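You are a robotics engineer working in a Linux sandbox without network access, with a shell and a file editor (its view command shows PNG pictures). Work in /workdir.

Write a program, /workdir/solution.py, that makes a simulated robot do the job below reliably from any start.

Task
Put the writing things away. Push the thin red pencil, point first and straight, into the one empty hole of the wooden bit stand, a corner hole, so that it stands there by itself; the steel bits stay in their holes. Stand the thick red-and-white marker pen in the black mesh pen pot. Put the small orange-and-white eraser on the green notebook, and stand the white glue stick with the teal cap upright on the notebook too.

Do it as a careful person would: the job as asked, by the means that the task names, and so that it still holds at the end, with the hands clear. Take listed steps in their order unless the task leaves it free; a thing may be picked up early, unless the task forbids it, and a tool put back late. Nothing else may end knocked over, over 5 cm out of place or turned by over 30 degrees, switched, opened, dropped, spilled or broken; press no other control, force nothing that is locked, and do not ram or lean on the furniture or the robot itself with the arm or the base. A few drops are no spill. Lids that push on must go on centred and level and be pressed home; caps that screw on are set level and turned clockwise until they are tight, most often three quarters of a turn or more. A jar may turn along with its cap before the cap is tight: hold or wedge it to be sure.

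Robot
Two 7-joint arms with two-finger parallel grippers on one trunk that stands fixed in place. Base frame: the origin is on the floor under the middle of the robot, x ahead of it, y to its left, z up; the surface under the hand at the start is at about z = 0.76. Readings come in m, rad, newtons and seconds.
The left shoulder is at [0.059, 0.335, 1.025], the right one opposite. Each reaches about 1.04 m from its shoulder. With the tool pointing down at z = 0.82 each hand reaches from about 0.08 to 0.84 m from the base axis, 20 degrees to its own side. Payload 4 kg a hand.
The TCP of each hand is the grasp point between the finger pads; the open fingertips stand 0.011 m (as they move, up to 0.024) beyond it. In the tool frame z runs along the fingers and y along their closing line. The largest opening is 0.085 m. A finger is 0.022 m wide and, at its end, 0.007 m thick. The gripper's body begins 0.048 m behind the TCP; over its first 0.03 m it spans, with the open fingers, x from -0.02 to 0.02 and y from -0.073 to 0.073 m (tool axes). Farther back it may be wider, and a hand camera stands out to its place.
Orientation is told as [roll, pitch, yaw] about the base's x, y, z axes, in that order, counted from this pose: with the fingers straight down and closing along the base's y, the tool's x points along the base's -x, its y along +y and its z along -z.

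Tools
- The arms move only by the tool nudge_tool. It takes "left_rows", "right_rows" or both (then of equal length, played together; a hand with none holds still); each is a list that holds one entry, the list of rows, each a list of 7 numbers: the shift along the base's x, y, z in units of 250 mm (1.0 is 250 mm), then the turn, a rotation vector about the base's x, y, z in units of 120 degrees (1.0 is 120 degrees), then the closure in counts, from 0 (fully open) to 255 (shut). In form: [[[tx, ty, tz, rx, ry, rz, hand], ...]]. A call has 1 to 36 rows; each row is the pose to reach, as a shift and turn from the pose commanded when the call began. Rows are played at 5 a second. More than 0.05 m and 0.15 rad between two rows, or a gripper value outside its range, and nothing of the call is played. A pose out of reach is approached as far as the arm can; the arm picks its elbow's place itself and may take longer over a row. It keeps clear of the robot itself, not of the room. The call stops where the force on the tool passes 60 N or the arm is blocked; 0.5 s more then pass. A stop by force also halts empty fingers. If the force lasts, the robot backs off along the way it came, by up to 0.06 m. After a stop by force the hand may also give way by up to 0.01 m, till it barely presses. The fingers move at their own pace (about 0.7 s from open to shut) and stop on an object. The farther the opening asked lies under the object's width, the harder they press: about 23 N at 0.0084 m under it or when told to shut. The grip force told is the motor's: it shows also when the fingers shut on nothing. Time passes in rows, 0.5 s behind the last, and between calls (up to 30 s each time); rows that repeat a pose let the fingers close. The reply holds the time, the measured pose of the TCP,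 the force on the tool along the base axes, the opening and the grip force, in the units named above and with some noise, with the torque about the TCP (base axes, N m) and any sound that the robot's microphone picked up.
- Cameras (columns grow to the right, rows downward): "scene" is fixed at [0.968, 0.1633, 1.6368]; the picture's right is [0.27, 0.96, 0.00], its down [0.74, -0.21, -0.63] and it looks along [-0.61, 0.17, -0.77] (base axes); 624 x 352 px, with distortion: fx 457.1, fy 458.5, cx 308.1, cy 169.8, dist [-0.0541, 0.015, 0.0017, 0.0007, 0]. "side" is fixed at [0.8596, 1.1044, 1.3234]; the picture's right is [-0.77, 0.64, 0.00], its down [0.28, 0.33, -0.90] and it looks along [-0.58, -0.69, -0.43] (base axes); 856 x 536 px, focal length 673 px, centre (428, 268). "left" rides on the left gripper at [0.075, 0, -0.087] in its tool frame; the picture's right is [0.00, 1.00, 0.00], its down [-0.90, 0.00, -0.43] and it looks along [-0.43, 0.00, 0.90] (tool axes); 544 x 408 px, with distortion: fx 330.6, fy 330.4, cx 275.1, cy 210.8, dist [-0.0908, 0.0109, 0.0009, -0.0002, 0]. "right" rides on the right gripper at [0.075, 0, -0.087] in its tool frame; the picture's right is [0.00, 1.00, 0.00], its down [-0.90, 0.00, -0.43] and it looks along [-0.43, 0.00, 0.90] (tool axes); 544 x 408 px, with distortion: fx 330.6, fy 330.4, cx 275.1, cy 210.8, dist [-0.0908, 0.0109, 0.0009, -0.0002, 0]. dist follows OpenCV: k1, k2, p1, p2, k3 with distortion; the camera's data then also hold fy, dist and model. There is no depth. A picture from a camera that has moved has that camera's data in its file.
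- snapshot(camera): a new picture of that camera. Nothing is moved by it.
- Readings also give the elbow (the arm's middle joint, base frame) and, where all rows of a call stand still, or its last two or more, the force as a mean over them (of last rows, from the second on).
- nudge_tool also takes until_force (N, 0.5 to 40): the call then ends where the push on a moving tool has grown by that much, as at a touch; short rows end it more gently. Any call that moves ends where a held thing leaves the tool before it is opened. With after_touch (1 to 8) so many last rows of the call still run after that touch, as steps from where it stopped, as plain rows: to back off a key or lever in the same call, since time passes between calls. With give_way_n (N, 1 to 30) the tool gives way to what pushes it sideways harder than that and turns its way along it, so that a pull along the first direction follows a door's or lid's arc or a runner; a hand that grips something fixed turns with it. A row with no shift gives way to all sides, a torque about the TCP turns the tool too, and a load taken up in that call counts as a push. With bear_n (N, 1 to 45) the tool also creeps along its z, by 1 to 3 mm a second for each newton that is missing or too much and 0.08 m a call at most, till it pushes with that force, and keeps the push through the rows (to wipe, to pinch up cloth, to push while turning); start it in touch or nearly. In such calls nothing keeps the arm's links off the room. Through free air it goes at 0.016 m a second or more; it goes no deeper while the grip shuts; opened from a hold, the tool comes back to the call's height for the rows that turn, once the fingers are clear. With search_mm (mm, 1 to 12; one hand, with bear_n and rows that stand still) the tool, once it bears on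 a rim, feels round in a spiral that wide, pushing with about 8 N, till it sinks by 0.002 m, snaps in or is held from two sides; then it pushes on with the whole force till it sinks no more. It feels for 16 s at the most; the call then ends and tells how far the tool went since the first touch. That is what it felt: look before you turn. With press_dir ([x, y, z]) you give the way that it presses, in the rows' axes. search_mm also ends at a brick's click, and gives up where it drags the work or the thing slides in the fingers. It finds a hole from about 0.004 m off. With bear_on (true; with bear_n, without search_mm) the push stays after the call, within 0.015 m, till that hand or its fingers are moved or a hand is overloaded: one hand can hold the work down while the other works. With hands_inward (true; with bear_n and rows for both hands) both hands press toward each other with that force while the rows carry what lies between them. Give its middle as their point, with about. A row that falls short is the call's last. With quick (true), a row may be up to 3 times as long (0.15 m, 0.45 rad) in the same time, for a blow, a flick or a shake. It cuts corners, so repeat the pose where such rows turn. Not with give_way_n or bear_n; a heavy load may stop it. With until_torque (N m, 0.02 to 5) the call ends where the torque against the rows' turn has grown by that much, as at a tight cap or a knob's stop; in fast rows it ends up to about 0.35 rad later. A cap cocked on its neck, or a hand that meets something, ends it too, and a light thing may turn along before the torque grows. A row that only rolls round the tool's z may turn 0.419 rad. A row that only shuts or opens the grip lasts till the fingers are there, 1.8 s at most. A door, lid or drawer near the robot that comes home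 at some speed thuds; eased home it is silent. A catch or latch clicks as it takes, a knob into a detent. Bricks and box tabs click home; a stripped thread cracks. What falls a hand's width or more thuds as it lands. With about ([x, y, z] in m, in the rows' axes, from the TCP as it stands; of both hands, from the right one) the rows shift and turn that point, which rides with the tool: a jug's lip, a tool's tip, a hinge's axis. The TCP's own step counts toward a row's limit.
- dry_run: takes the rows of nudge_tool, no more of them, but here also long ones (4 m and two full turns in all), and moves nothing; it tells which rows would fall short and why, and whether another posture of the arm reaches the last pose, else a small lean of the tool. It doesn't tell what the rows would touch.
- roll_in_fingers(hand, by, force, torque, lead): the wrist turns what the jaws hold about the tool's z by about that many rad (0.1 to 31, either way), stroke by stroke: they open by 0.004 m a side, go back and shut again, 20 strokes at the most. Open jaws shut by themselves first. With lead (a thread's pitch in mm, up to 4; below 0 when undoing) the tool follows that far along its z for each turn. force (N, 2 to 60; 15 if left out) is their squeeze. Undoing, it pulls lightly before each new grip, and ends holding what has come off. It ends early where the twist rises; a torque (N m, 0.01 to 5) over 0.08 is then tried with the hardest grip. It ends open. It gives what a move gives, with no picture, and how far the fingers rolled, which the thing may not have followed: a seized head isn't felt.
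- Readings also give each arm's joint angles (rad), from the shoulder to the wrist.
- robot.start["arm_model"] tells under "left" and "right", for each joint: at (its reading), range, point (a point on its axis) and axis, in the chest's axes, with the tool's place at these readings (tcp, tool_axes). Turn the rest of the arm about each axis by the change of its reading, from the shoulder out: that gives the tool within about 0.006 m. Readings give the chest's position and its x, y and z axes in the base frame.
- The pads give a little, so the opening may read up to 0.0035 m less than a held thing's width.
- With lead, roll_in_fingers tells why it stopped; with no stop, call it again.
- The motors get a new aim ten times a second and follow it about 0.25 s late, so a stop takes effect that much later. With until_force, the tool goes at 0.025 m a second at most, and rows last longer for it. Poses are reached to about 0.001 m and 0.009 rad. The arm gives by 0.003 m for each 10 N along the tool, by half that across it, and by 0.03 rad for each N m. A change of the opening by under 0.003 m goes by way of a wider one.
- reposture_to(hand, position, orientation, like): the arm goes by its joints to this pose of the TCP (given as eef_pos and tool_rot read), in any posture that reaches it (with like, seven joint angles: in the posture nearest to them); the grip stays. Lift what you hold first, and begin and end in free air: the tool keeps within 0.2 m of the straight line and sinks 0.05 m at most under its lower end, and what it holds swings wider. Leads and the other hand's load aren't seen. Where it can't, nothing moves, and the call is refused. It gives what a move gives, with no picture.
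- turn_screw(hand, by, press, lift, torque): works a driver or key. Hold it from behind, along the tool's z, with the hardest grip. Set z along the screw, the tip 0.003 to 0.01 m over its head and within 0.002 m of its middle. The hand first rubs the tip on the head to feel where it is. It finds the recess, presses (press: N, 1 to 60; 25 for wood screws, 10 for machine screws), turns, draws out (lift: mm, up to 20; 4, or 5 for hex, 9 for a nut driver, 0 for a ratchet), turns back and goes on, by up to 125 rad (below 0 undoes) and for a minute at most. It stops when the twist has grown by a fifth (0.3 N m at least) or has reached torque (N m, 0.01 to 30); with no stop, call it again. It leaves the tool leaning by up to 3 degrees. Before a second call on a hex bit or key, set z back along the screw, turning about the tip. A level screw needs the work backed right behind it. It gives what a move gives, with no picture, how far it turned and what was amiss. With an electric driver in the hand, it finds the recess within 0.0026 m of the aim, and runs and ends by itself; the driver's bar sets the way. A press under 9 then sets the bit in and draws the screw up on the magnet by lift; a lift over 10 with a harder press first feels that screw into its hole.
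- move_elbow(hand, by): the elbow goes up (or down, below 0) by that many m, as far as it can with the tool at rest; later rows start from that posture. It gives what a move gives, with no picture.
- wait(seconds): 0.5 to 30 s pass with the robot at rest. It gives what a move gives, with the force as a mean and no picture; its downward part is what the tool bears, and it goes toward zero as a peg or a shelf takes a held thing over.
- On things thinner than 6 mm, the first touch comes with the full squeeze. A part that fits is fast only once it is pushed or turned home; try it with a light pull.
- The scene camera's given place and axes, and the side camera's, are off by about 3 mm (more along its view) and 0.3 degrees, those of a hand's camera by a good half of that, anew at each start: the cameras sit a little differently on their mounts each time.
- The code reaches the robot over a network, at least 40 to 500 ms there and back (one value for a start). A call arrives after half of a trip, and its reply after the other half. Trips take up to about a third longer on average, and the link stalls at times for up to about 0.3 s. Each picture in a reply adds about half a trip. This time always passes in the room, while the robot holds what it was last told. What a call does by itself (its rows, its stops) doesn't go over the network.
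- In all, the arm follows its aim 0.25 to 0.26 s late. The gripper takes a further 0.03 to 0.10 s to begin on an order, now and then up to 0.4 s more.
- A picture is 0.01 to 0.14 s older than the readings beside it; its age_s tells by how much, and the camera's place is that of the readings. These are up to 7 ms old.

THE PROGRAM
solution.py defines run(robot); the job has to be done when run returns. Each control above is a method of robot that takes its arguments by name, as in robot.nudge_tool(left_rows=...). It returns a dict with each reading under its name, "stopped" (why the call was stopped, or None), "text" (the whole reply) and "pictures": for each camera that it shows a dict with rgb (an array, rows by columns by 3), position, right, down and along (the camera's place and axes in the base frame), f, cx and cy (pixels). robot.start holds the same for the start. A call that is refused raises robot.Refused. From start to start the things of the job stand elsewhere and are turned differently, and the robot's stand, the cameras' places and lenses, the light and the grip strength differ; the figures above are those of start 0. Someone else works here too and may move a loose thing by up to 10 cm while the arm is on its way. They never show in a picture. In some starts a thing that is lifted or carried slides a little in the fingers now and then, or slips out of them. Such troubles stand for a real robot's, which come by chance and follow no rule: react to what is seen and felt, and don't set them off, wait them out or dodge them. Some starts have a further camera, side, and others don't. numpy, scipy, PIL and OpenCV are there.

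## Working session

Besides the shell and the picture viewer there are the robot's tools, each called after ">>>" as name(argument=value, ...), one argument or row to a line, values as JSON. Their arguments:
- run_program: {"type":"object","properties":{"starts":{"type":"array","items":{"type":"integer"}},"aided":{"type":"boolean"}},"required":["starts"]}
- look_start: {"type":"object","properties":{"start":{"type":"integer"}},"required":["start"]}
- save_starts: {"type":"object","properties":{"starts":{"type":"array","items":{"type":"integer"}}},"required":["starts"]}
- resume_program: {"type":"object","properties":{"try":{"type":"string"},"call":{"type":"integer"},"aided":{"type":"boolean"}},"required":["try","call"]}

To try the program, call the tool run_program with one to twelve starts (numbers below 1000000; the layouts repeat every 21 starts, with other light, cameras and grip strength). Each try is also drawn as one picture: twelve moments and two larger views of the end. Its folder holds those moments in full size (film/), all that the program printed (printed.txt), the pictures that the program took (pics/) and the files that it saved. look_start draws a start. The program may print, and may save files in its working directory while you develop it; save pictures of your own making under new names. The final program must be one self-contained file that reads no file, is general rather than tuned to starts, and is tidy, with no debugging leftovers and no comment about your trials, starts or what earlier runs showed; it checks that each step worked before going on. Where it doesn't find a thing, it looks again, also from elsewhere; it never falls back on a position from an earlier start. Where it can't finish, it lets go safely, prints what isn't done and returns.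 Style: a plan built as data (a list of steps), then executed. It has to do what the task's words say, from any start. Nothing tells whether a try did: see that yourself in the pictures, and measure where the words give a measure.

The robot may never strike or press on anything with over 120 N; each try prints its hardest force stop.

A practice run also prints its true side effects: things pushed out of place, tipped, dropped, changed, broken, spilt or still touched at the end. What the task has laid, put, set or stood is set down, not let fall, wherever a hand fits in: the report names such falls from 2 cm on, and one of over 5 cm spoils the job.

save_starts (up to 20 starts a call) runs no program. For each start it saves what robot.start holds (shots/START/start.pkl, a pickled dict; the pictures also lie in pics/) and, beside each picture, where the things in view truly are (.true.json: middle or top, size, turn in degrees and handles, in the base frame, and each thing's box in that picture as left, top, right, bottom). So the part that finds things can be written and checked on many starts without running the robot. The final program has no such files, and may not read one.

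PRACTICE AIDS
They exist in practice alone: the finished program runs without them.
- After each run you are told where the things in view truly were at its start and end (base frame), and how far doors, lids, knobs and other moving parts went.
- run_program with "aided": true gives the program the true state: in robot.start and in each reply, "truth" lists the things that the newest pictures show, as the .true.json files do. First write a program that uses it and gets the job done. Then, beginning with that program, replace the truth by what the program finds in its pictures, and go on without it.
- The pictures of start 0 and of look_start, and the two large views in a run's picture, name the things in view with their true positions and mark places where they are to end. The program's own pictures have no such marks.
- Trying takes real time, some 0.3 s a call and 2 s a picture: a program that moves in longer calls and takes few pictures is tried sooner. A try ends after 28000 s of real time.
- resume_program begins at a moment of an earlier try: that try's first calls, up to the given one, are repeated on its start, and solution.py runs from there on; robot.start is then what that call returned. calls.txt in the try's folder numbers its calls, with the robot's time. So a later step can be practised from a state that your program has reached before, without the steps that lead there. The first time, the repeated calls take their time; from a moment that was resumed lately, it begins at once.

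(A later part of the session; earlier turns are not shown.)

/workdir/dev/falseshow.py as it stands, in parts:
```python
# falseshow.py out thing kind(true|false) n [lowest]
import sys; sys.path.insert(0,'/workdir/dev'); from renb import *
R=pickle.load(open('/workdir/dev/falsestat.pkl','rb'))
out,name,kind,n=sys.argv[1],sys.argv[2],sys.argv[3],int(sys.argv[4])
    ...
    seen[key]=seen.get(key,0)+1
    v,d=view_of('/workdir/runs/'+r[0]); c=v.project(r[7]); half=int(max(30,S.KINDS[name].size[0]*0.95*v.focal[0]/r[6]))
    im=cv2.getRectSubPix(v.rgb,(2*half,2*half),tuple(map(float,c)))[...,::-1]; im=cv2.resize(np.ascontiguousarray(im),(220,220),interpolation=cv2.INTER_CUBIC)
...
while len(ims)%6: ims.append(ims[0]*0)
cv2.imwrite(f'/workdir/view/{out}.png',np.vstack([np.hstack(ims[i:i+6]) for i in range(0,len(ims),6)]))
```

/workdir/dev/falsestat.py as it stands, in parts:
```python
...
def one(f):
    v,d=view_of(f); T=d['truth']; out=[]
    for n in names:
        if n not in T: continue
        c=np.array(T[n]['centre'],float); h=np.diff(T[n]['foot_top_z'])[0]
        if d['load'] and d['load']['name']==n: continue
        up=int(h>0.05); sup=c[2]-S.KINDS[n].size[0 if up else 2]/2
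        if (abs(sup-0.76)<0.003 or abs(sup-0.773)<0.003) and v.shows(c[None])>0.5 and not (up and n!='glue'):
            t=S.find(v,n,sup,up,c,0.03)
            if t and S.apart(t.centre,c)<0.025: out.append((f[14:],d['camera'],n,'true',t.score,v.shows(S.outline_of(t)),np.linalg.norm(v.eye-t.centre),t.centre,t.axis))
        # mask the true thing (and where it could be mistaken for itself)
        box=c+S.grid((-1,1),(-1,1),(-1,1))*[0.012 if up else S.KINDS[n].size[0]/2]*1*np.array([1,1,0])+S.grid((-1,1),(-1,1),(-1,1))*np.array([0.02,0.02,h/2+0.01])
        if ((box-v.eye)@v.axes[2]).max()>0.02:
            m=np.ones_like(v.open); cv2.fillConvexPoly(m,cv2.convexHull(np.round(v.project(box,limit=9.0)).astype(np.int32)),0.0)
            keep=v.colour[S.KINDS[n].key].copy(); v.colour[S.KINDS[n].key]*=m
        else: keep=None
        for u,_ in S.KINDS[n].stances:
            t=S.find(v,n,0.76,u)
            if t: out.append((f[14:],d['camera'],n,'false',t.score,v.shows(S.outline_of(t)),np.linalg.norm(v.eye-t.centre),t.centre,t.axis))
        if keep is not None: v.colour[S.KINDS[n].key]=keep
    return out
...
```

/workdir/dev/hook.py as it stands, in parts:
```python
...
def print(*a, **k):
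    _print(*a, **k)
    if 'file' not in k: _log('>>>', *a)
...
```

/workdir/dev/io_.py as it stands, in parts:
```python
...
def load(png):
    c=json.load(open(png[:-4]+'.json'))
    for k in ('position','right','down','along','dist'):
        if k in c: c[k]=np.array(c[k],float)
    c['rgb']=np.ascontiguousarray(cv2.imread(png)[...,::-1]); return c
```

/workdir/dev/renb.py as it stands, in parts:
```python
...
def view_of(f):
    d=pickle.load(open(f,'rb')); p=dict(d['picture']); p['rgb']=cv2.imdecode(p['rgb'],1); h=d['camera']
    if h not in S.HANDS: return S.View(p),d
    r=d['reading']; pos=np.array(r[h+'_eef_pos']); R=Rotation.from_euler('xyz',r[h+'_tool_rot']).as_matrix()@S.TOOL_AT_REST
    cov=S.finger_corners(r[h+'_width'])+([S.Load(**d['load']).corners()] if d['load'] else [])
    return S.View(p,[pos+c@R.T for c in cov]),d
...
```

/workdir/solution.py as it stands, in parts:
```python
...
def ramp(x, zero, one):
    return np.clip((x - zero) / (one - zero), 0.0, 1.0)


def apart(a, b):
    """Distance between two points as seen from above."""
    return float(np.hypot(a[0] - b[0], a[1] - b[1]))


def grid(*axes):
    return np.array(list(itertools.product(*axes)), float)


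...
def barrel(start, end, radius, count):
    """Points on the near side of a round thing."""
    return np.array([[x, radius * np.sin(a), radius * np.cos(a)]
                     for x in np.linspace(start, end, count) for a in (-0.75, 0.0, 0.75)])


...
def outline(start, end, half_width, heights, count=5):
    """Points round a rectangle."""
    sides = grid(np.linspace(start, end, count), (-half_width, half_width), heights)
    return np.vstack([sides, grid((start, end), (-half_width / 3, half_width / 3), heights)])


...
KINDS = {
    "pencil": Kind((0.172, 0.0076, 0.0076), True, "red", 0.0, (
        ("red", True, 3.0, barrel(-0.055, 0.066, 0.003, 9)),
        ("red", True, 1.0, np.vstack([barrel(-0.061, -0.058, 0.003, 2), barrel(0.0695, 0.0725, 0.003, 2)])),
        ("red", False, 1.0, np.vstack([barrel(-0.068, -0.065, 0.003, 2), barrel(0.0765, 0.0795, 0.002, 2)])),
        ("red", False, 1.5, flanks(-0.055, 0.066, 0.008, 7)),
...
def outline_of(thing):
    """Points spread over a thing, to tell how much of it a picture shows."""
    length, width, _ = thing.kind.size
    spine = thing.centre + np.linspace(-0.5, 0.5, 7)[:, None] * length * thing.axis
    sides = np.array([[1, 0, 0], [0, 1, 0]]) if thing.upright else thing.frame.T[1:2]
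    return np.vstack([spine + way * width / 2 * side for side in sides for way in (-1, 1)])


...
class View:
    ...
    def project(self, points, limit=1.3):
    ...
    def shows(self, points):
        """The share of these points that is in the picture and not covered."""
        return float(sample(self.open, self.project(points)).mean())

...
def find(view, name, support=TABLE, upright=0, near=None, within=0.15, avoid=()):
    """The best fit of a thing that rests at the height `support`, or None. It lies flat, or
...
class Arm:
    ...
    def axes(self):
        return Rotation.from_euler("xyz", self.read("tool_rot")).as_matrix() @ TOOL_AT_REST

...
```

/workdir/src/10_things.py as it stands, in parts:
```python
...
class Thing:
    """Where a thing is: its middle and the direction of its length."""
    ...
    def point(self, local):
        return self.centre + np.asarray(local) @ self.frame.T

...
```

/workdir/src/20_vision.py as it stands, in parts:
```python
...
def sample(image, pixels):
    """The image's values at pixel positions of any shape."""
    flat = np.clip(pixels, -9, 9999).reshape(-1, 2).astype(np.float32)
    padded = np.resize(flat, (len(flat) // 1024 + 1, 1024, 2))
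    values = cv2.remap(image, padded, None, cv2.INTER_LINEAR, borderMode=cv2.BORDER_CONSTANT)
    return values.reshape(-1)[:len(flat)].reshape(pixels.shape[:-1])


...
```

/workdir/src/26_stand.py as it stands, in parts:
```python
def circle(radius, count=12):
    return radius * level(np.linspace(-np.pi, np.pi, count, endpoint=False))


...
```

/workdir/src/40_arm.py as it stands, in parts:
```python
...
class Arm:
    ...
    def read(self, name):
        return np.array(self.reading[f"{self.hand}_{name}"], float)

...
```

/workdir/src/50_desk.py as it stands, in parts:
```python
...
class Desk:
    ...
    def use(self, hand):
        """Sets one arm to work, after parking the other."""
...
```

View /workdir/view/fe.png

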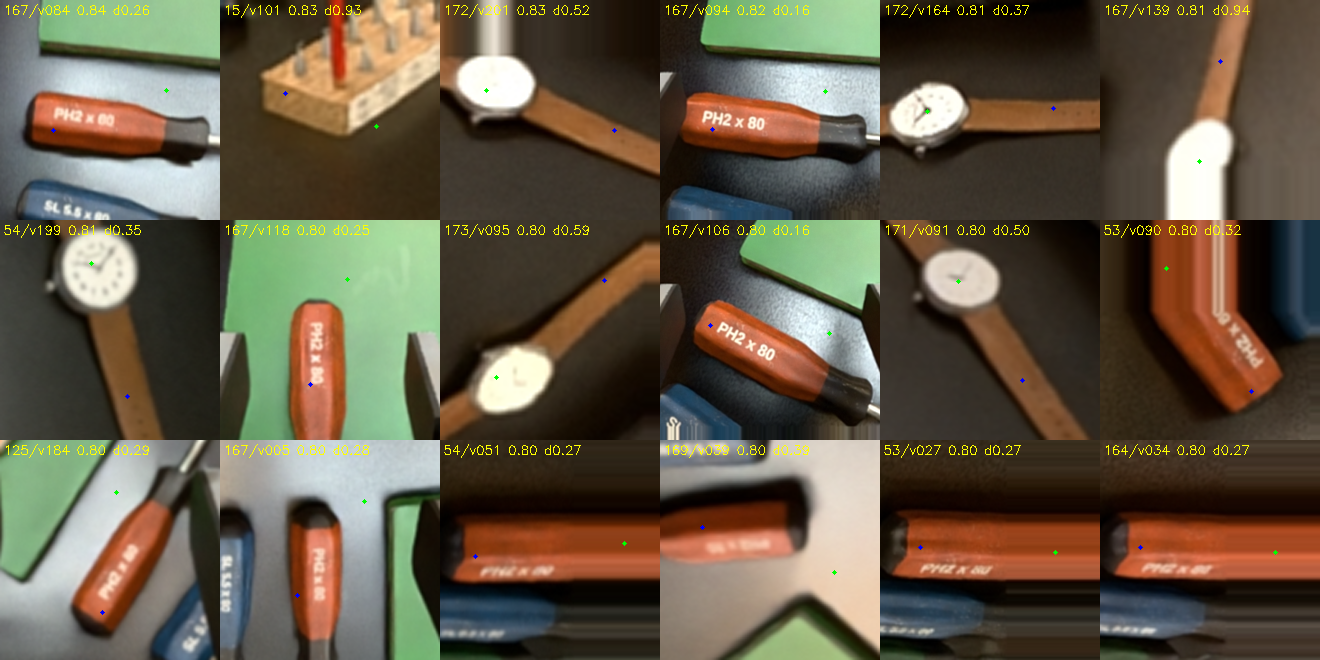

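View /workdir/view/fm.png

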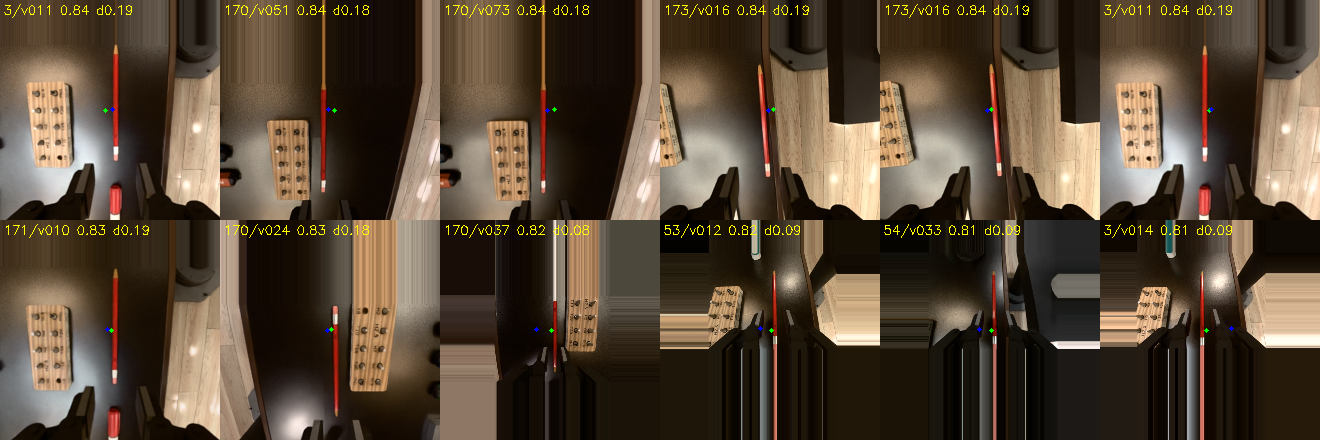

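View /workdir/view/te.png

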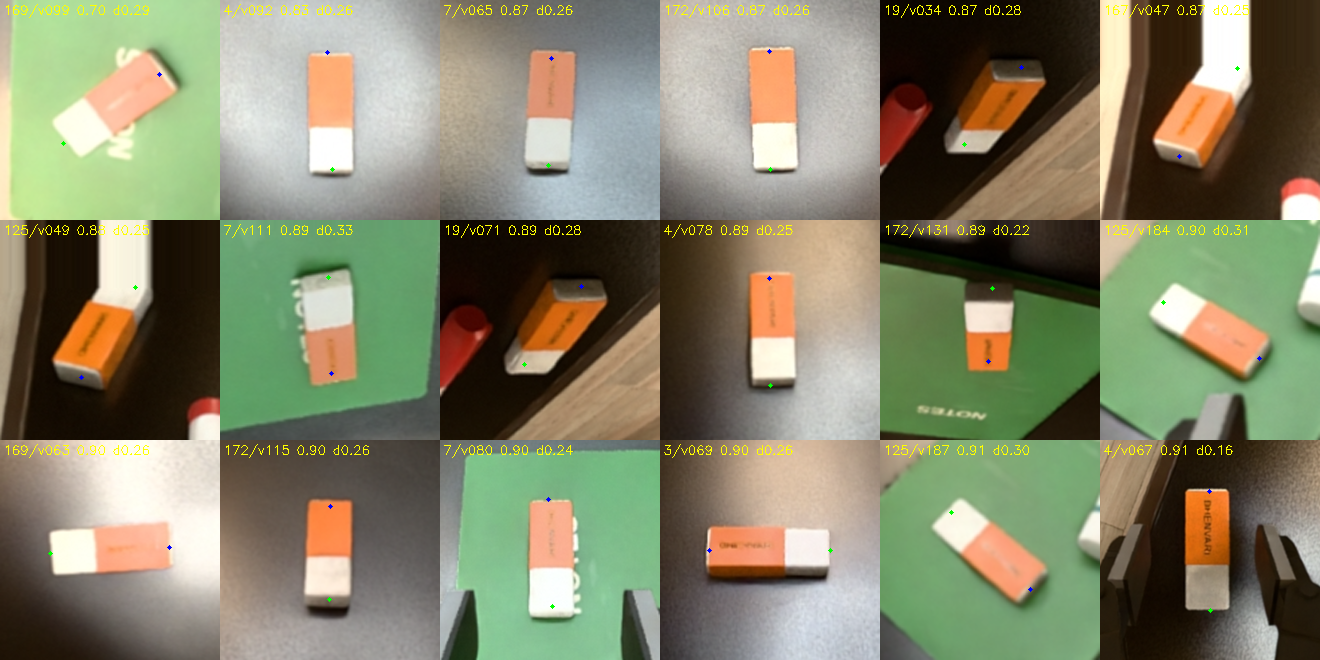

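```bash
cd /workdir && cat > dev/modelvar.py <<'EOF'
# try variants of a thing's model on the hardest recorded pictures
import sys; sys.path.insert(0,'/workdir/dev'); from renb import *
from dataclasses import replace
from multiprocessing import Pool
import importlib.util
cv2.setNumThreads(1)
name=sys.argv[1]
spec=importlib.util.spec_from_file_location('vars',sys.argv[2]); V=importlib.util.module_from_spec(spec); spec.loader.exec_module(V)
R=[r for r in pickle.load(open('/workdir/dev/falsestat.pkl','rb')) if r[2]==name]
def cat(r): return 'fixed' if r[1] not in S.HANDS else 'part' if r[5]<=0.9 else 'close' if r[6]<0.36 else 'far'
rng=np.random.default_rng(0); L=[]
for c in ('close','far','fixed','part'):
    t=sorted([r for r in R if r[3]=='true' and cat(r)==c and r[5]>0.4],key=lambda r:r[4]); L+=t[:40]+t[40::max(len(t)//40,1)]
    f=sorted([r for r in R if r[3]=='false' and cat(r)==c and r[5]>0.4],key=lambda r:-r[4]); L+=f[:70]
def one(r):
    v,d=view_of('/workdir/runs/'+r[0]); V.extend(v); out={}
    up=int(round(r[8][2])); sup=r[7][2]-S.KINDS[name].size[0 if up else 2]/2
    if r[3]=='false':
        T=d['truth']; c=np.array(T[name]['centre'],float); h=np.diff(T[name]['foot_top_z'])[0]
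        box=c+S.grid((-1,1),(-1,1),(-1,1))*[0.012 if h>0.05 else S.KINDS[name].size[0]/2]*np.array([1,1,0])+S.grid((-1,1),(-1,1),(-1,1))*np.array([0.02,0.02,h/2+0.01])
        if ((box-v.eye)@v.axes[2]).max()>0.02:
            m=np.ones_like(v.open); cv2.fillConvexPoly(m,cv2.convexHull(np.round(v.project(box,limit=9.0)).astype(np.int32)),0.0); v.colour[S.KINDS[name].key]*=m
    for k,kind in V.VARIANTS.items():
        S.KINDS[name]=kind; t=S.find(v,name,sup,up,r[7],0.03 if r[3]=='true' else 0.06)
        c=np.array(d['truth'][name]['centre'],float)
        out[k]=(t.score,v.shows(S.outline_of(t)),S.apart(t.centre,c),t.centre,t.axis) if t else (0,0,0,r[7],r[8])
    return out
with Pool(2) as p: O=p.map(one,L,4)
pickle.dump((L,O),open('/workdir/dev/modelvar.pkl','wb'))
for k in V.VARIANTS:
    print(k)
    for c in ('close','far','fixed','part'):
        t=[o[k][0] for r,o in zip(L,O) if r[3]=='true' and cat(r)==c]; e=[o[k][2]*1e3 for r,o in zip(L,O) if r[3]=='true' and cat(r)==c]
        f=[o[k][0] for r,o in zip(L,O) if r[3]=='false' and cat(r)==c and (c=='part' or o[k][1]>0.9)]
        if t and f: print(f'  {c:6} true',np.round(np.sort(t)[[0,1,2,5,len(t)//4,len(t)//2]],2),'false',np.round(np.sort(f)[[len(f)//2,-min(6,len(f)),-min(3,len(f)),-min(2,len(f)),-1]],2),'err',np.round(np.percentile(e,[50,90,100]),1))
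EOF
cat > dev/var_eraser.py <<'EOF'
import numpy as np, cv2, solution as S
from dataclasses import replace
from solution import outline, grid, ramp, flanks
K=S.KINDS['eraser']
def extend(v):
    img=cv2.GaussianBlur(v.rgb.astype(np.float32)/255,(0,0),1.0)
    g=cv2.morphologyEx(img,cv2.MORPH_GRADIENT,np.ones((5,5))).max(2)
    v.colour['edge']=ramp(g,0.04,0.12).astype(np.float32)
    v.colour['edge2']=ramp(g,0.06,0.2).astype(np.float32)
sleeve=("orange", True, 3.0, outline(-0.029, 0.006, 0.009, (-0.004, 0.006), 4))
sleeve_top=("orange", True, 3.0, grid(np.linspace(-0.027,0.006,5),(-0.008,-0.004,0.004,0.008),(0.006,)))
white=("white", True, 2.0, outline(0.013, 0.028, 0.008, (0.006,), 3))
rear=("orange",False,1.0,grid((-0.042,),(-0.007,0,0.007),(0.0,)))
def side(s,w=0.7,o=0.02): return ("orange",False,w,grid(np.linspace(-0.03,0.01,4),(s*o,),(0.0,)))
nw=K.patches[3]
def edge(w,m='edge'): return (m,True,w,np.vstack([grid((0.016,0.022,0.028),(-0.011,0.011),(0.006,)),grid((0.031,),(-0.006,0,0.006),(0.006,))]))
def edges(w,m='edge'): return [(m,True,w,grid((0.016,0.021,0.026),(s*0.011,),(0.006,))) for s in (-1,1)]+[(m,True,w,grid((0.031,),(-0.006,0,0.006),(0.006,)))]
VARIANTS={
 'now':K,
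 'split':replace(K,patches=(sleeve,white,rear,side(1),side(-1),nw)),
 'split+edge':replace(K,patches=(sleeve,white,rear,side(1),side(-1),edge(1.5))),
 'top+split+edge':replace(K,patches=(sleeve_top,white,rear,side(1),side(-1),edge(1.5))),
 'top+split+edge2':replace(K,patches=(sleeve_top,white,rear,side(1),side(-1),edge(1.5,'edge2'))),
 'top+split+edges':replace(K,patches=(sleeve_top,white,rear,side(1),side(-1),*edges(0.6))),
}
EOF
time python3 dev/modelvar.py eraser dev/var_eraser.py
```

```text
now
  close  true [0.7  0.83 0.86 0.87 0.9  0.92] false [0.72 0.8  0.8  0.82 0.84] err [3.  5.2 7.1]
  far    true [0.69 0.7  0.71 0.73 0.76 0.8 ] false [0.71 0.79 0.8  0.81 0.83] err [ 3.2  7.6 19.7]
  fixed  true [0.46 0.61 0.72 0.76 0.83 0.86] false [0.68 0.77 0.79 0.81 0.83] err [ 4.7 10.1 24.2]
  part   true [0.68 0.69 0.69 0.72 0.74 0.81] false [0.76 0.8  0.8  0.8  0.8 ] err [ 2.7 13.7 21. ]
split
  close  true [0.73 0.85 0.88 0.89 0.91 0.93] false [0.72 0.8  0.83 0.83 0.83] err [3.  5.2 7.1]
  far    true [0.61 0.64 0.65 0.65 0.7  0.76] false [0.7  0.77 0.79 0.79 0.8 ] err [ 3.5  7.4 23.9]
  fixed  true [0.5  0.63 0.75 0.77 0.82 0.87] false [0.68 0.75 0.76 0.77 0.8 ] err [ 5.  12.1 24.2]
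  part   true [0.66 0.68 0.69 0.7  0.75 0.8 ] false [0.78 0.83 0.83 0.83 0.83] err [ 2.7 12.3 19.7]
split+edge
  close  true [0.78 0.86 0.87 0.91 0.93 0.95] false [0.69 0.78 0.8  0.81 0.83] err [2.7 5.1 7. ]
  far    true [0.65 0.68 0.68 0.68 0.73 0.79] false [0.72 0.78 0.79 0.8  0.81] err [ 3.8  7.9 23.9]
  fixed  true [0.54 0.66 0.77 0.8  0.85 0.88] false [0.72 0.78 0.79 0.8  0.83] err [ 5.  12.1 24.2]
  part   true [0.65 0.68 0.69 0.73 0.76 0.8 ] false [0.76 0.8  0.8  0.8  0.8 ] err [ 3.3 11.9 28.3]
top+split+edge
  close  true [0.85 0.92 0.93 0.94 0.99 1.  ] false [0.73 0.83 0.85 0.88 0.88] err [2.9 6.4 7.3]
  far    true [0.74 0.79 0.8  0.81 0.85 0.9 ] false [0.79 0.88 0.9  0.91 0.92] err [ 3.7  9.1 29.7]
  fixed  true [0.57 0.76 0.84 0.9  0.93 0.97] false [0.77 0.85 0.85 0.86 0.86] err [ 5.2 13.  37.1]
  part   true [0.7  0.71 0.75 0.79 0.8  0.84] false [0.78 0.81 0.85 0.86 0.87] err [ 4.7 16.2 32.9]
top+split+edge2
  close  true [0.85 0.92 0.92 0.94 0.99 1.  ] false [0.72 0.79 0.83 0.84 0.88] err [2.6 6.4 7.3]
  far    true [0.74 0.79 0.8  0.81 0.85 0.9 ] false [0.77 0.87 0.88 0.88 0.9 ] err [ 3.7  9.2 29.7]
  fixed  true [0.57 0.75 0.84 0.9  0.93 0.97] false [0.76 0.84 0.85 0.85 0.85] err [ 4.7 13.  37.1]
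  part   true [0.7  0.71 0.75 0.79 0.8  0.84] false [0.78 0.81 0.83 0.85 0.86] err [ 5.  16.2 32.9]
top+split+edges
  close  true [0.86 0.92 0.93 0.93 0.99 1.  ] false [0.71 0.83 0.84 0.88 0.88] err [2.9 6.4 7.3]
  far    true [0.74 0.8  0.8  0.81 0.85 0.9 ] false [0.78 0.88 0.91 0.91 0.92] err [ 3.7  9.1 29.7]
  fixed  true [0.58 0.76 0.85 0.9  0.93 0.97] false [0.78 0.85 0.86 0.86 0.87] err [ 4.7 13.  37.6]
  part   true [0.69 0.71 0.75 0.79 0.79 0.84] false [0.77 0.8  0.85 0.85 0.86] err [ 4.  16.3 32.9]
real	1m28.101s
user	2m44.139s
sys	0m8.571s
```

```bash
cd /workdir && cat > dev/varshow.py <<'EOF'
# varshow.py out variant kind n cats
import sys; sys.path.insert(0,'/workdir/dev'); from renb import *
L,O=pickle.load(open('/workdir/dev/modelvar.pkl','rb'))
out,k,kind,n=sys.argv[1],sys.argv[2],sys.argv[3],int(sys.argv[4]); cats=sys.argv[5].split(',')
def cat(r): return 'fixed' if r[1] not in S.HANDS else 'part' if r[5]<=0.9 else 'close' if r[6]<0.36 else 'far'
X=sorted([(r,o[k]) for r,o in zip(L,O) if r[3]==kind and cat(r) in cats],key=lambda x:-x[1][0] if kind=='false' else x[1][0])
ims=[]
for r,o in X[:n]:
    name=r[2]; v,d=view_of('/workdir/runs/'+r[0]); c=v.project(o[3]); half=int(max(30,S.KINDS[name].size[0]*0.95*v.focal[0]/r[6]))
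    im=cv2.getRectSubPix(v.rgb,(2*half,2*half),tuple(map(float,c)))[...,::-1]; im=cv2.resize(np.ascontiguousarray(im),(220,220),interpolation=cv2.INTER_CUBIC)
    t=S.Thing(name,o[3],o[4]); 
    if not t.upright:
        P=t.point(np.array([[1,1,1],[1,-1,1],[-1,-1,1],[-1,1,1]])*np.array(t.kind.size)/2); p=((v.project(P)-c)*110/half+110).astype(np.int32); cv2.polylines(im,[p],True,(255,0,0),1); cv2.line(im,tuple(map(int,p[0])),tuple(map(int,p[1])),(0,255,0),1)
    cv2.putText(im,f'{r[0][9:-4]} {o[0]:.2f} d{r[6]:.2f}',(3,14),0,0.42,(0,255,255),1); ims.append(im)
while len(ims)%6: ims.append(ims[0]*0)
cv2.imwrite(f'/workdir/view/{out}.png',np.vstack([np.hstack(ims[i:i+6]) for i in range(0,len(ims),6)]))
EOF
python3 dev/varshow.py fe top+split+edge2 false 12 close,part; python3 dev/varshow.py fe2 top+split+edge2 false 12 far,fixed; python3 dev/varshow.py te top+split+edge2 true 12 far,fixed,close; python3 -c "
import cv2,numpy as np
cv2.imwrite('/workdir/view/fe.png',np.vstack([cv2.imread('/workdir/view/'+n+'.png') for n in ('fe','fe2','te')]))"
```

```text
(no output)
```

View /workdir/view/fe.png

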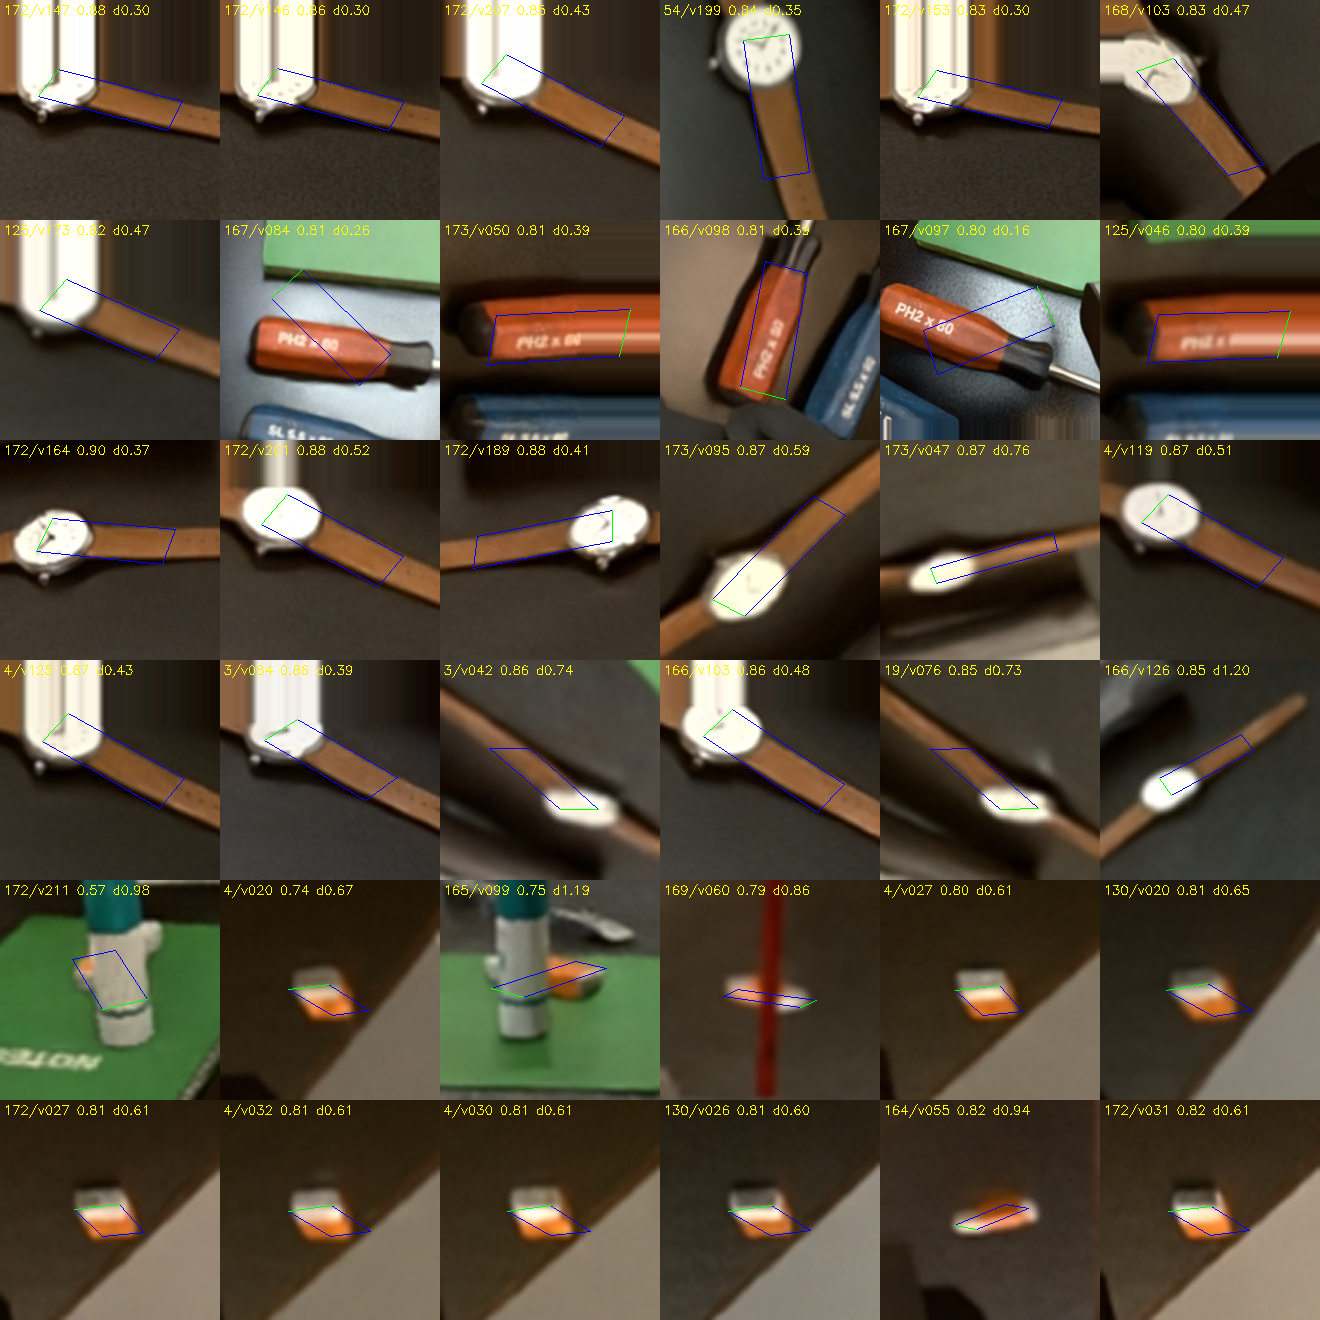

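```bash
cd /workdir && cat > dev/erhsv.py <<'EOF'
import sys; sys.path.insert(0,'/workdir/dev'); from renb import *
from multiprocessing import Pool
R=[r for r in pickle.load(open('/workdir/dev/falsestat.pkl','rb')) if r[2]=='eraser' and r[5]>0.9 and (r[3]=='true' or r[4]>0.7)]
def one(r):
    v,d=view_of('/workdir/runs/'+r[0]); t=S.Thing('eraser',r[7],r[8])
    hsv=cv2.cvtColor(v.rgb.astype(np.float32)/255,cv2.COLOR_RGB2HSV)
    px=v.project(t.point(S.grid(np.linspace(-0.022,0.002,5),(-0.005,0.005),(0.006,)))); pw=v.project(t.point(S.grid((0.016,0.024),(-0.004,0.004),(0.006,))))
    o=S.sample(v.colour['orange'],px); k=o>=min(0.3,o.max())
    return [np.median(S.sample(np.ascontiguousarray(hsv[...,i]),px)[k]) for i in range(3)]+[np.median(S.sample(np.ascontiguousarray(hsv[...,i]),pw)) for i in (1,2)]
with Pool(2) as p: H=np.array(p.map(one,R,8))
import matplotlib; matplotlib.use('Agg'); import matplotlib.pyplot as plt
tr=np.array([r[3]=='true' for r in R]); close=np.array([r[1] in S.HANDS and r[6]<0.36 for r in R])
f,a=plt.subplots(1,3,figsize=(15,5))
for ax,(i,j) in zip(a,((0,2),(1,2),(4,2))):
    ax.plot(H[tr&~close,i],H[tr&~close,j],'c.',H[tr&close,i],H[tr&close,j],'b.',H[~tr,i],H[~tr,j],'r.',ms=4); ax.set_xlabel('hsvSV'[i]); ax.set_ylabel('v')
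plt.tight_layout(); plt.savefig('/workdir/view/h.png',dpi=80)
print(np.percentile(H[tr&close],[0,1,5,50,95,100],axis=0).round(2)); print(np.percentile(H[tr&~close],[0,1,5,50,95,100],axis=0).round(2)); print(np.percentile(H[~tr],[0,5,50,95,100],axis=0).round(2))
EOF
python3 dev/erhsv.py; grep -n "orange" src/*.py | grep -v "^src/10"
```

```text
src/20_vision.py:22:        "orange": hues(11.5, 38, 2) * ramp(sat - 0.14 * ramp(hue, 17, 29), 0.26, 0.42) * ramp(value, 0.26, 0.46),
src/25_pot.py:9:    dull = 1 - np.max([view.colour[name] for name in ("red", "orange", "wood", "green", "teal")], axis=0)Traceback (most recent call last):
  File "/workdir/dev/erhsv.py", line 11, in <module>
    import matplotlib; matplotlib.use('Agg'); import matplotlib.pyplot as plt
    ^^^^^^^^^^^^^^^^^
ModuleNotFoundError: No module named 'matplotlib'
```

```bash
cd /workdir && python3 - <<'EOF'
s=open('dev/erhsv.py').read()
a=s.index('import matplotlib'); b=s.index('print(np.percentile(H[tr&close]')
s=s[:a]+'''tr=np.array([r[3]=='true' for r in R]); close=np.array([r[1] in S.HANDS and r[6]<0.36 for r in R])
im=np.full((420,1260,3),255,np.uint8)
for k,(i,sc) in enumerate(((0,50),(1,1),(4,1))):
    for g in range(11): cv2.line(im,(420*k+10+40*g,10),(420*k+10+40*g,410),(220,220,220)); cv2.line(im,(420*k+10,10+40*g),(420*k+410,10+40*g),(220,220,220))
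    for m,col in ((tr&~close,(200,200,0)),(tr&close,(255,0,0)),(~tr,(0,0,255))):
        for h in H[m]: cv2.circle(im,(int(420*k+10+400*min(h[i]/sc,1)),int(410-400*h[2])),2,col,-1)
cv2.imwrite('/workdir/view/h.png',im)
'''+s[b:]
open('dev/erhsv.py','w').write(s)
EOF
python3 dev/erhsv.py
```

```text
[[15.18  0.37  0.76  0.    0.62]
 [15.46  0.42  0.77  0.    0.69]
 [17.12  0.48  0.81  0.03  0.79]
 [22.56  0.71  0.96  0.11  0.95]
 [27.2   0.93  1.    0.22  1.  ]
 [28.42  0.98  1.    0.24  1.  ]]
[[1.538e+01 2.000e-01 6.400e-01 0.000e+00 5.100e-01]
 [1.651e+01 4.600e-01 7.200e-01 2.000e-02 6.700e-01]
 [1.989e+01 5.500e-01 7.600e-01 5.000e-02 7.700e-01]
 [2.538e+01 7.900e-01 8.900e-01 1.400e-01 9.300e-01]
 [2.831e+01 9.000e-01 1.000e+00 2.300e-01 1.000e+00]
 [3.915e+01 9.300e-01 1.000e+00 3.300e-01 1.000e+00]]
[[1.254e+01 4.600e-01 3.800e-01 0.000e+00 4.200e-01]
 [1.551e+01 5.000e-01 4.100e-01 2.000e-02 4.900e-01]
 [2.593e+01 6.000e-01 6.000e-01 1.000e-01 8.200e-01]
 [3.113e+01 7.000e-01 8.600e-01 2.400e-01 1.000e+00]
 [3.442e+01 7.600e-01 9.700e-01 3.900e-01 1.000e+00]]
```

View /workdir/view/h.png

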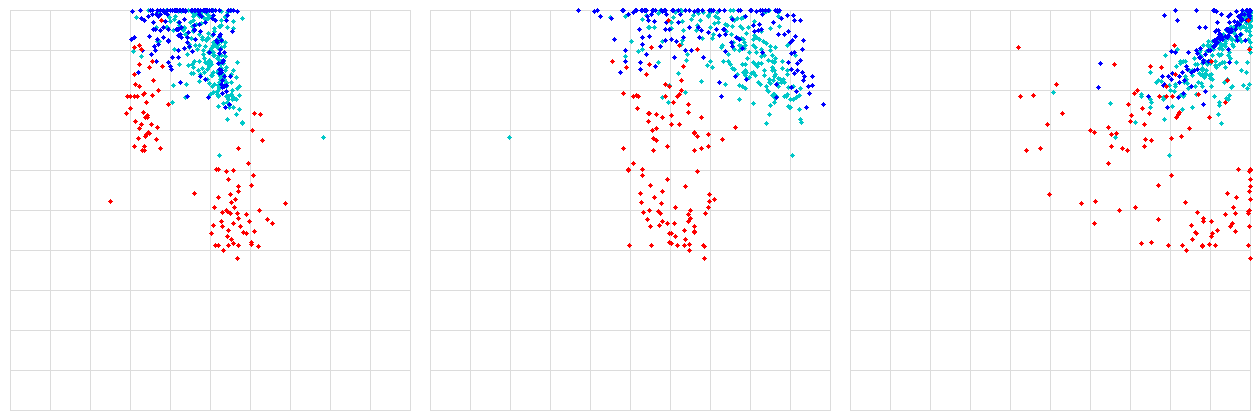

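```bash
cd /workdir && cat > dev/var_eraser.py <<'EOF'
import numpy as np, cv2, solution as S
from dataclasses import replace
from solution import outline, grid, ramp, flanks
K=S.KINDS['eraser']
def extend(v):
    img=cv2.GaussianBlur(v.rgb.astype(np.float32)/255,(0,0),1.0)
    g=cv2.morphologyEx(img,cv2.MORPH_GRADIENT,np.ones((5,5))).max(2)
    v.colour['edge']=ramp(g,0.06,0.2).astype(np.float32)
    v.colour['bright']=(v.colour['orange']*ramp(v.rgb.max(2)/255,0.48,0.68)).astype(np.float32)
top=("bright", True, 3.0, outline(-0.028, 0.0065, 0.009, (0.006,), 5))
top2=("bright", True, 3.0, np.vstack([outline(-0.028, 0.0065, 0.009, (0.006,), 5),grid((-0.02,-0.01,0.0),(-0.005,0.005),(0.006,))]))
white=("white", True, 2.0, outline(0.013, 0.028, 0.008, (0.006,), 3))
rear=("orange",False,1.0,grid((-0.042,),(-0.007,0,0.007),(0.0,)))
def side(s,w=0.7,o=0.02): return ("orange",False,w,grid(np.linspace(-0.03,0.01,4),(s*o,),(0.0,)))
ring=K.patches[2]
nw=K.patches[3]
def edge(w): return ('edge',True,w,np.vstack([grid((0.016,0.022,0.028),(-0.011,0.011),(0.006,)),grid((0.031,),(-0.006,0,0.006),(0.006,))]))
def edge_all(w): return ('edge',True,w,outline(-0.031,0.031,0.011,(0.006,),6))
def smooth(w): return ('edge',False,w,grid((0.018,0.022),(-0.003,0.003),(0.006,)))
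notor=("orange",False,1.0,outline(0.014, 0.028, 0.008, (0.006,), 3))
VARIANTS={
 'top+ring':replace(K,patches=(top,white,ring,nw)),
 'top+ring+edge':replace(K,patches=(top,white,ring,edge(1.5))),
 'top+ring+edgeall':replace(K,patches=(top,white,ring,edge_all(2.0))),
 'top+split+edge':replace(K,patches=(top,white,rear,side(1),side(-1),edge(1.5))),
 'top+ring+edge+notor':replace(K,patches=(top,white,ring,edge(1.5),notor)),
 'top4+white3+ring+edge':replace(K,patches=((*top[:2],4.0,top[3]),(*white[:2],3.0,white[3]),ring,edge(1.5))),
}
EOF
sed -i "s/v.colour\[S.KINDS\[name\].key\]\*=m/v.colour[S.KINDS[name].key]*=m; V.extend(v)/" dev/modelvar.py
time python3 dev/modelvar.py eraser dev/var_eraser.py
```

```text
top+ring
  close  true [0.77 0.87 0.89 0.91 0.96 0.98] false [0.63 0.75 0.77 0.78 0.79] err [2.7 6.  8.4]
  far    true [0.68 0.75 0.76 0.81 0.86 0.9 ] false [0.6  0.68 0.7  0.72 0.8 ] err [ 3.2  9.2 20.2]
  fixed  true [0.52 0.66 0.74 0.78 0.9  0.93] false [0.4  0.6  0.65 0.76 0.79] err [ 5.1 12.1 25.1]
  part   true [0.69 0.69 0.7  0.73 0.76 0.81] false [0.71 0.79 0.79 0.8  0.81] err [ 3.2 13.8 32.6]
top+ring+edge
  close  true [0.82 0.9  0.91 0.94 0.98 1.  ] false [0.61 0.71 0.73 0.74 0.75] err [2.6 5.9 6.7]
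  far    true [0.72 0.78 0.79 0.84 0.88 0.92] false [0.61 0.7  0.71 0.72 0.79] err [ 3.2  8.8 20.1]
  fixed  true [0.52 0.67 0.77 0.81 0.92 0.94] false [0.47 0.59 0.65 0.75 0.81] err [ 5.2 11.3 29.6]
  part   true [0.68 0.68 0.71 0.73 0.74 0.82] false [0.69 0.76 0.76 0.76 0.77] err [ 3.1 13.2 32.6]
top+ring+edgeall
  close  true [0.82 0.89 0.9  0.94 0.98 0.99] false [0.63 0.73 0.75 0.76 0.76] err [2.4 5.9 6.7]
  far    true [0.74 0.79 0.8  0.85 0.89 0.92] false [0.61 0.71 0.73 0.73 0.8 ] err [ 3.2  8.6 20. ]
  fixed  true [0.51 0.69 0.78 0.82 0.92 0.95] false [0.47 0.63 0.69 0.78 0.78] err [ 5.2 11.1 25.9]
  part   true [0.71 0.71 0.73 0.74 0.77 0.82] false [0.71 0.77 0.8  0.8  0.83] err [ 3.1 13.5 32.7]
top+split+edge
  close  true [0.84 0.88 0.92 0.94 0.98 1.  ] false [0.62 0.71 0.73 0.74 0.74] err [2.5 6.  6.7]
  far    true [0.7  0.71 0.74 0.75 0.78 0.87] false [0.61 0.69 0.73 0.73 0.75] err [ 2.9  9.7 21.6]
  fixed  true [0.56 0.68 0.79 0.82 0.89 0.93] false [0.47 0.62 0.66 0.73 0.79] err [ 5.1 12.7 29.6]
  part   true [0.66 0.68 0.71 0.73 0.77 0.8 ] false [0.71 0.79 0.79 0.79 0.81] err [ 3.  15.5 35. ]
top+ring+edge+notor
  close  true [0.84 0.89 0.89 0.94 0.98 1.  ] false [0.65 0.73 0.76 0.78 0.78] err [2.6 5.9 7.3]
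  far    true [0.74 0.8  0.81 0.86 0.89 0.93] false [0.64 0.72 0.74 0.74 0.81] err [ 3.2  8.8 19.1]
  fixed  true [0.56 0.7  0.79 0.83 0.92 0.95] false [0.5  0.63 0.68 0.78 0.84] err [ 5.2 11.3 29.6]
  part   true [0.68 0.69 0.7  0.74 0.75 0.82] false [0.7  0.74 0.74 0.75 0.75] err [ 3.3 13.3 23.1]
top4+white3+ring+edge
  close  true [0.81 0.88 0.89 0.93 0.98 1.  ] false [0.6  0.71 0.73 0.75 0.75] err [2.5 6.  7.3]
  far    true [0.71 0.77 0.77 0.84 0.88 0.92] false [0.58 0.69 0.7  0.71 0.79] err [ 3.1  8.8 18.4]
  fixed  true [0.5  0.66 0.74 0.8  0.91 0.94] false [0.44 0.58 0.65 0.75 0.82] err [ 5.2 11.2 29.6]
  part   true [0.67 0.7  0.71 0.73 0.74 0.82] false [0.69 0.75 0.76 0.76 0.77] err [ 2.8 13.3 20.8]
real	1m27.554s
user	2m41.559s
sys	0m6.505s
```

```bash
cd /workdir && for f in runs/0[34]*_start*/log.txt; do awk -v f=$f '/>>>.*eraser slipped/{p=1} p&&/TRUTH eraser/{print f, $0; p=0}' $f; done | sed 's/runs\///; s/\/log.txt *//; s/TRUTH eraser .* -> //' | awk '{k=$1; sub(/^[0-9]+_/,"",k); print}' | tail -40
cat > dev/var_marker.py <<'EOF'
import numpy as np, cv2, solution as S
from dataclasses import replace
from solution import outline, grid, ramp, flanks
K=S.KINDS['marker']
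def extend(v): pass
def ring(x,r,n=6): return np.array([[x,r*np.sin(a),r*np.cos(a)] for a in np.arange(n)*2*np.pi/n])
VARIANTS={'now':K,
 'cap':replace(K,patches=K.patches+(("red",True,1.0,ring(0.062,0.0068)),)),
 'cap2':replace(K,patches=K.patches+(("red",True,2.0,ring(0.062,0.0068)),)),
 'capin':replace(K,patches=((*K.patches[0][:3],np.vstack([S.barrel(0.021,0.064,0.0085,4),ring(0.06,0.007,6),ring(0.05,0.007,6)])),)+K.patches[1:]),
}
EOF
time python3 dev/modelvar.py marker dev/var_marker.py
```

```text
035_start7[0.930 0.429 0.766] yaw 153.0->156.0 tilt 0 z [0.76, 0.772]
035_start7[0.893 0.391 0.766] yaw 156.0->152.0 tilt 0 z [0.76, 0.772]
037_start54[0.517 0.739 0.766] yaw -94.0->-119.0 tilt 0 z [0.76, 0.772]
040_start130[0.866 -0.030 0.779] yaw 160.0->158.0 tilt 0 z [0.773, 0.785]
040_start35[0.819 -0.012 0.779] yaw 129.0->128.0 tilt 0 z [0.773, 0.785]
040_start4[0.835 0.307 0.766] yaw -116.0->-152.0 tilt 0 z [0.76, 0.772]
040_start54[0.457 0.806 0.766] yaw -94.0->-124.0 tilt 0 z [0.76, 0.772]
040_start7[0.818 0.311 0.766] yaw 153.0->143.0 tilt 0 z [0.76, 0.772]
041_start125[0.735 0.157 0.766] yaw 24.0->-13.0 tilt 0 z [0.76, 0.772]
041_start4[0.808 0.269 0.766] yaw -116.0->-154.0 tilt 0 z [0.76, 0.772]
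041_start4[0.789 0.185 0.766] yaw -154.0->152.0 tilt 180 z [0.76, 0.772]
042_start8[0.832 0.317 0.766] yaw -123.0->-124.0 tilt 0 z [0.76, 0.772]
042_start8[0.768 0.224 0.766] yaw -124.0->-132.0 tilt 0 z [0.76, 0.772]
044_start167[0.719 0.185 0.766] yaw 24.0->14.0 tilt 0 z [0.76, 0.772]
044_start172[0.837 0.422 0.766] yaw -116.0->-126.0 tilt 0 z [0.76, 0.772]
044_start172[0.788 0.140 0.766] yaw -126.0->167.0 tilt 180 z [0.76, 0.772]
044_start172[0.877 -0.044 0.779] yaw -139.0->-139.0 tilt 0 z [0.773, 0.785]
now
  close  true [0.83 0.85 0.86 0.87 0.89 0.9 ] false [0.69 0.84 0.84 0.84 0.84] err [3.3 5.3 8. ]
  far    true [0.85 0.88 0.88 0.89 0.91 0.93] false [0.57 0.64 0.68 0.68 0.69] err [2.4 4.7 6.8]
  fixed  true [0.72 0.72 0.74 0.88 0.72 0.85] false [0.58 0.67 0.68 0.69 0.7 ] err [ 8.1 12.  12.3]
  part   true [0.85 0.86 0.86 0.86 0.86 0.87] false [0.76 0.81 0.81 0.81 0.82] err [2.5 6.2 7.4]
cap
  close  true [0.85 0.86 0.88 0.89 0.9  0.91] false [0.66 0.76 0.79 0.79 0.79] err [3.3 5.3 8. ]
  far    true [0.86 0.89 0.89 0.9  0.92 0.94] false [0.6  0.67 0.71 0.71 0.71] err [2.4 4.6 6.8]
  fixed  true [0.74 0.75 0.76 0.89 0.75 0.87] false [0.61 0.68 0.71 0.72 0.73] err [ 8.2 12.  12.1]
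  part   true [0.84 0.87 0.88 0.88 0.88 0.88] false [0.75 0.78 0.78 0.79 0.79] err [2.4 6.2 7.4]
cap2
  close  true [0.85 0.87 0.89 0.9  0.91 0.92] false [0.65 0.73 0.76 0.76 0.76] err [3.4 5.3 8. ]
  far    true [0.88 0.9  0.91 0.91 0.93 0.95] false [0.61 0.7  0.74 0.74 0.75] err [2.4 4.5 6.8]
  fixed  true [0.77 0.77 0.79 0.9  0.77 0.88] false [0.64 0.71 0.74 0.75 0.75] err [ 8.3 12.1 12.4]
  part   true [0.8  0.88 0.89 0.89 0.89 0.9 ] false [0.73 0.79 0.8  0.8  0.8 ] err [2.4 6.2 7.4]
capin
  close  true [0.85 0.86 0.86 0.88 0.89 0.9 ] false [0.66 0.72 0.75 0.75 0.75] err [3.5 5.6 8.6]
  far    true [0.85 0.89 0.89 0.9  0.92 0.94] false [0.58 0.66 0.69 0.69 0.69] err [2.8 4.8 6.8]
  fixed  true [0.76 0.76 0.77 0.88 0.76 0.85] false [0.6  0.66 0.69 0.69 0.71] err [ 8.1 11.6 11.8]
  part   true [0.85 0.85 0.86 0.86 0.86 0.87] false [0.71 0.76 0.77 0.77 0.78] err [2.7 6.2 7.5]
real	0m31.135s
user	0m59.091s
sys	0m1.899s
```

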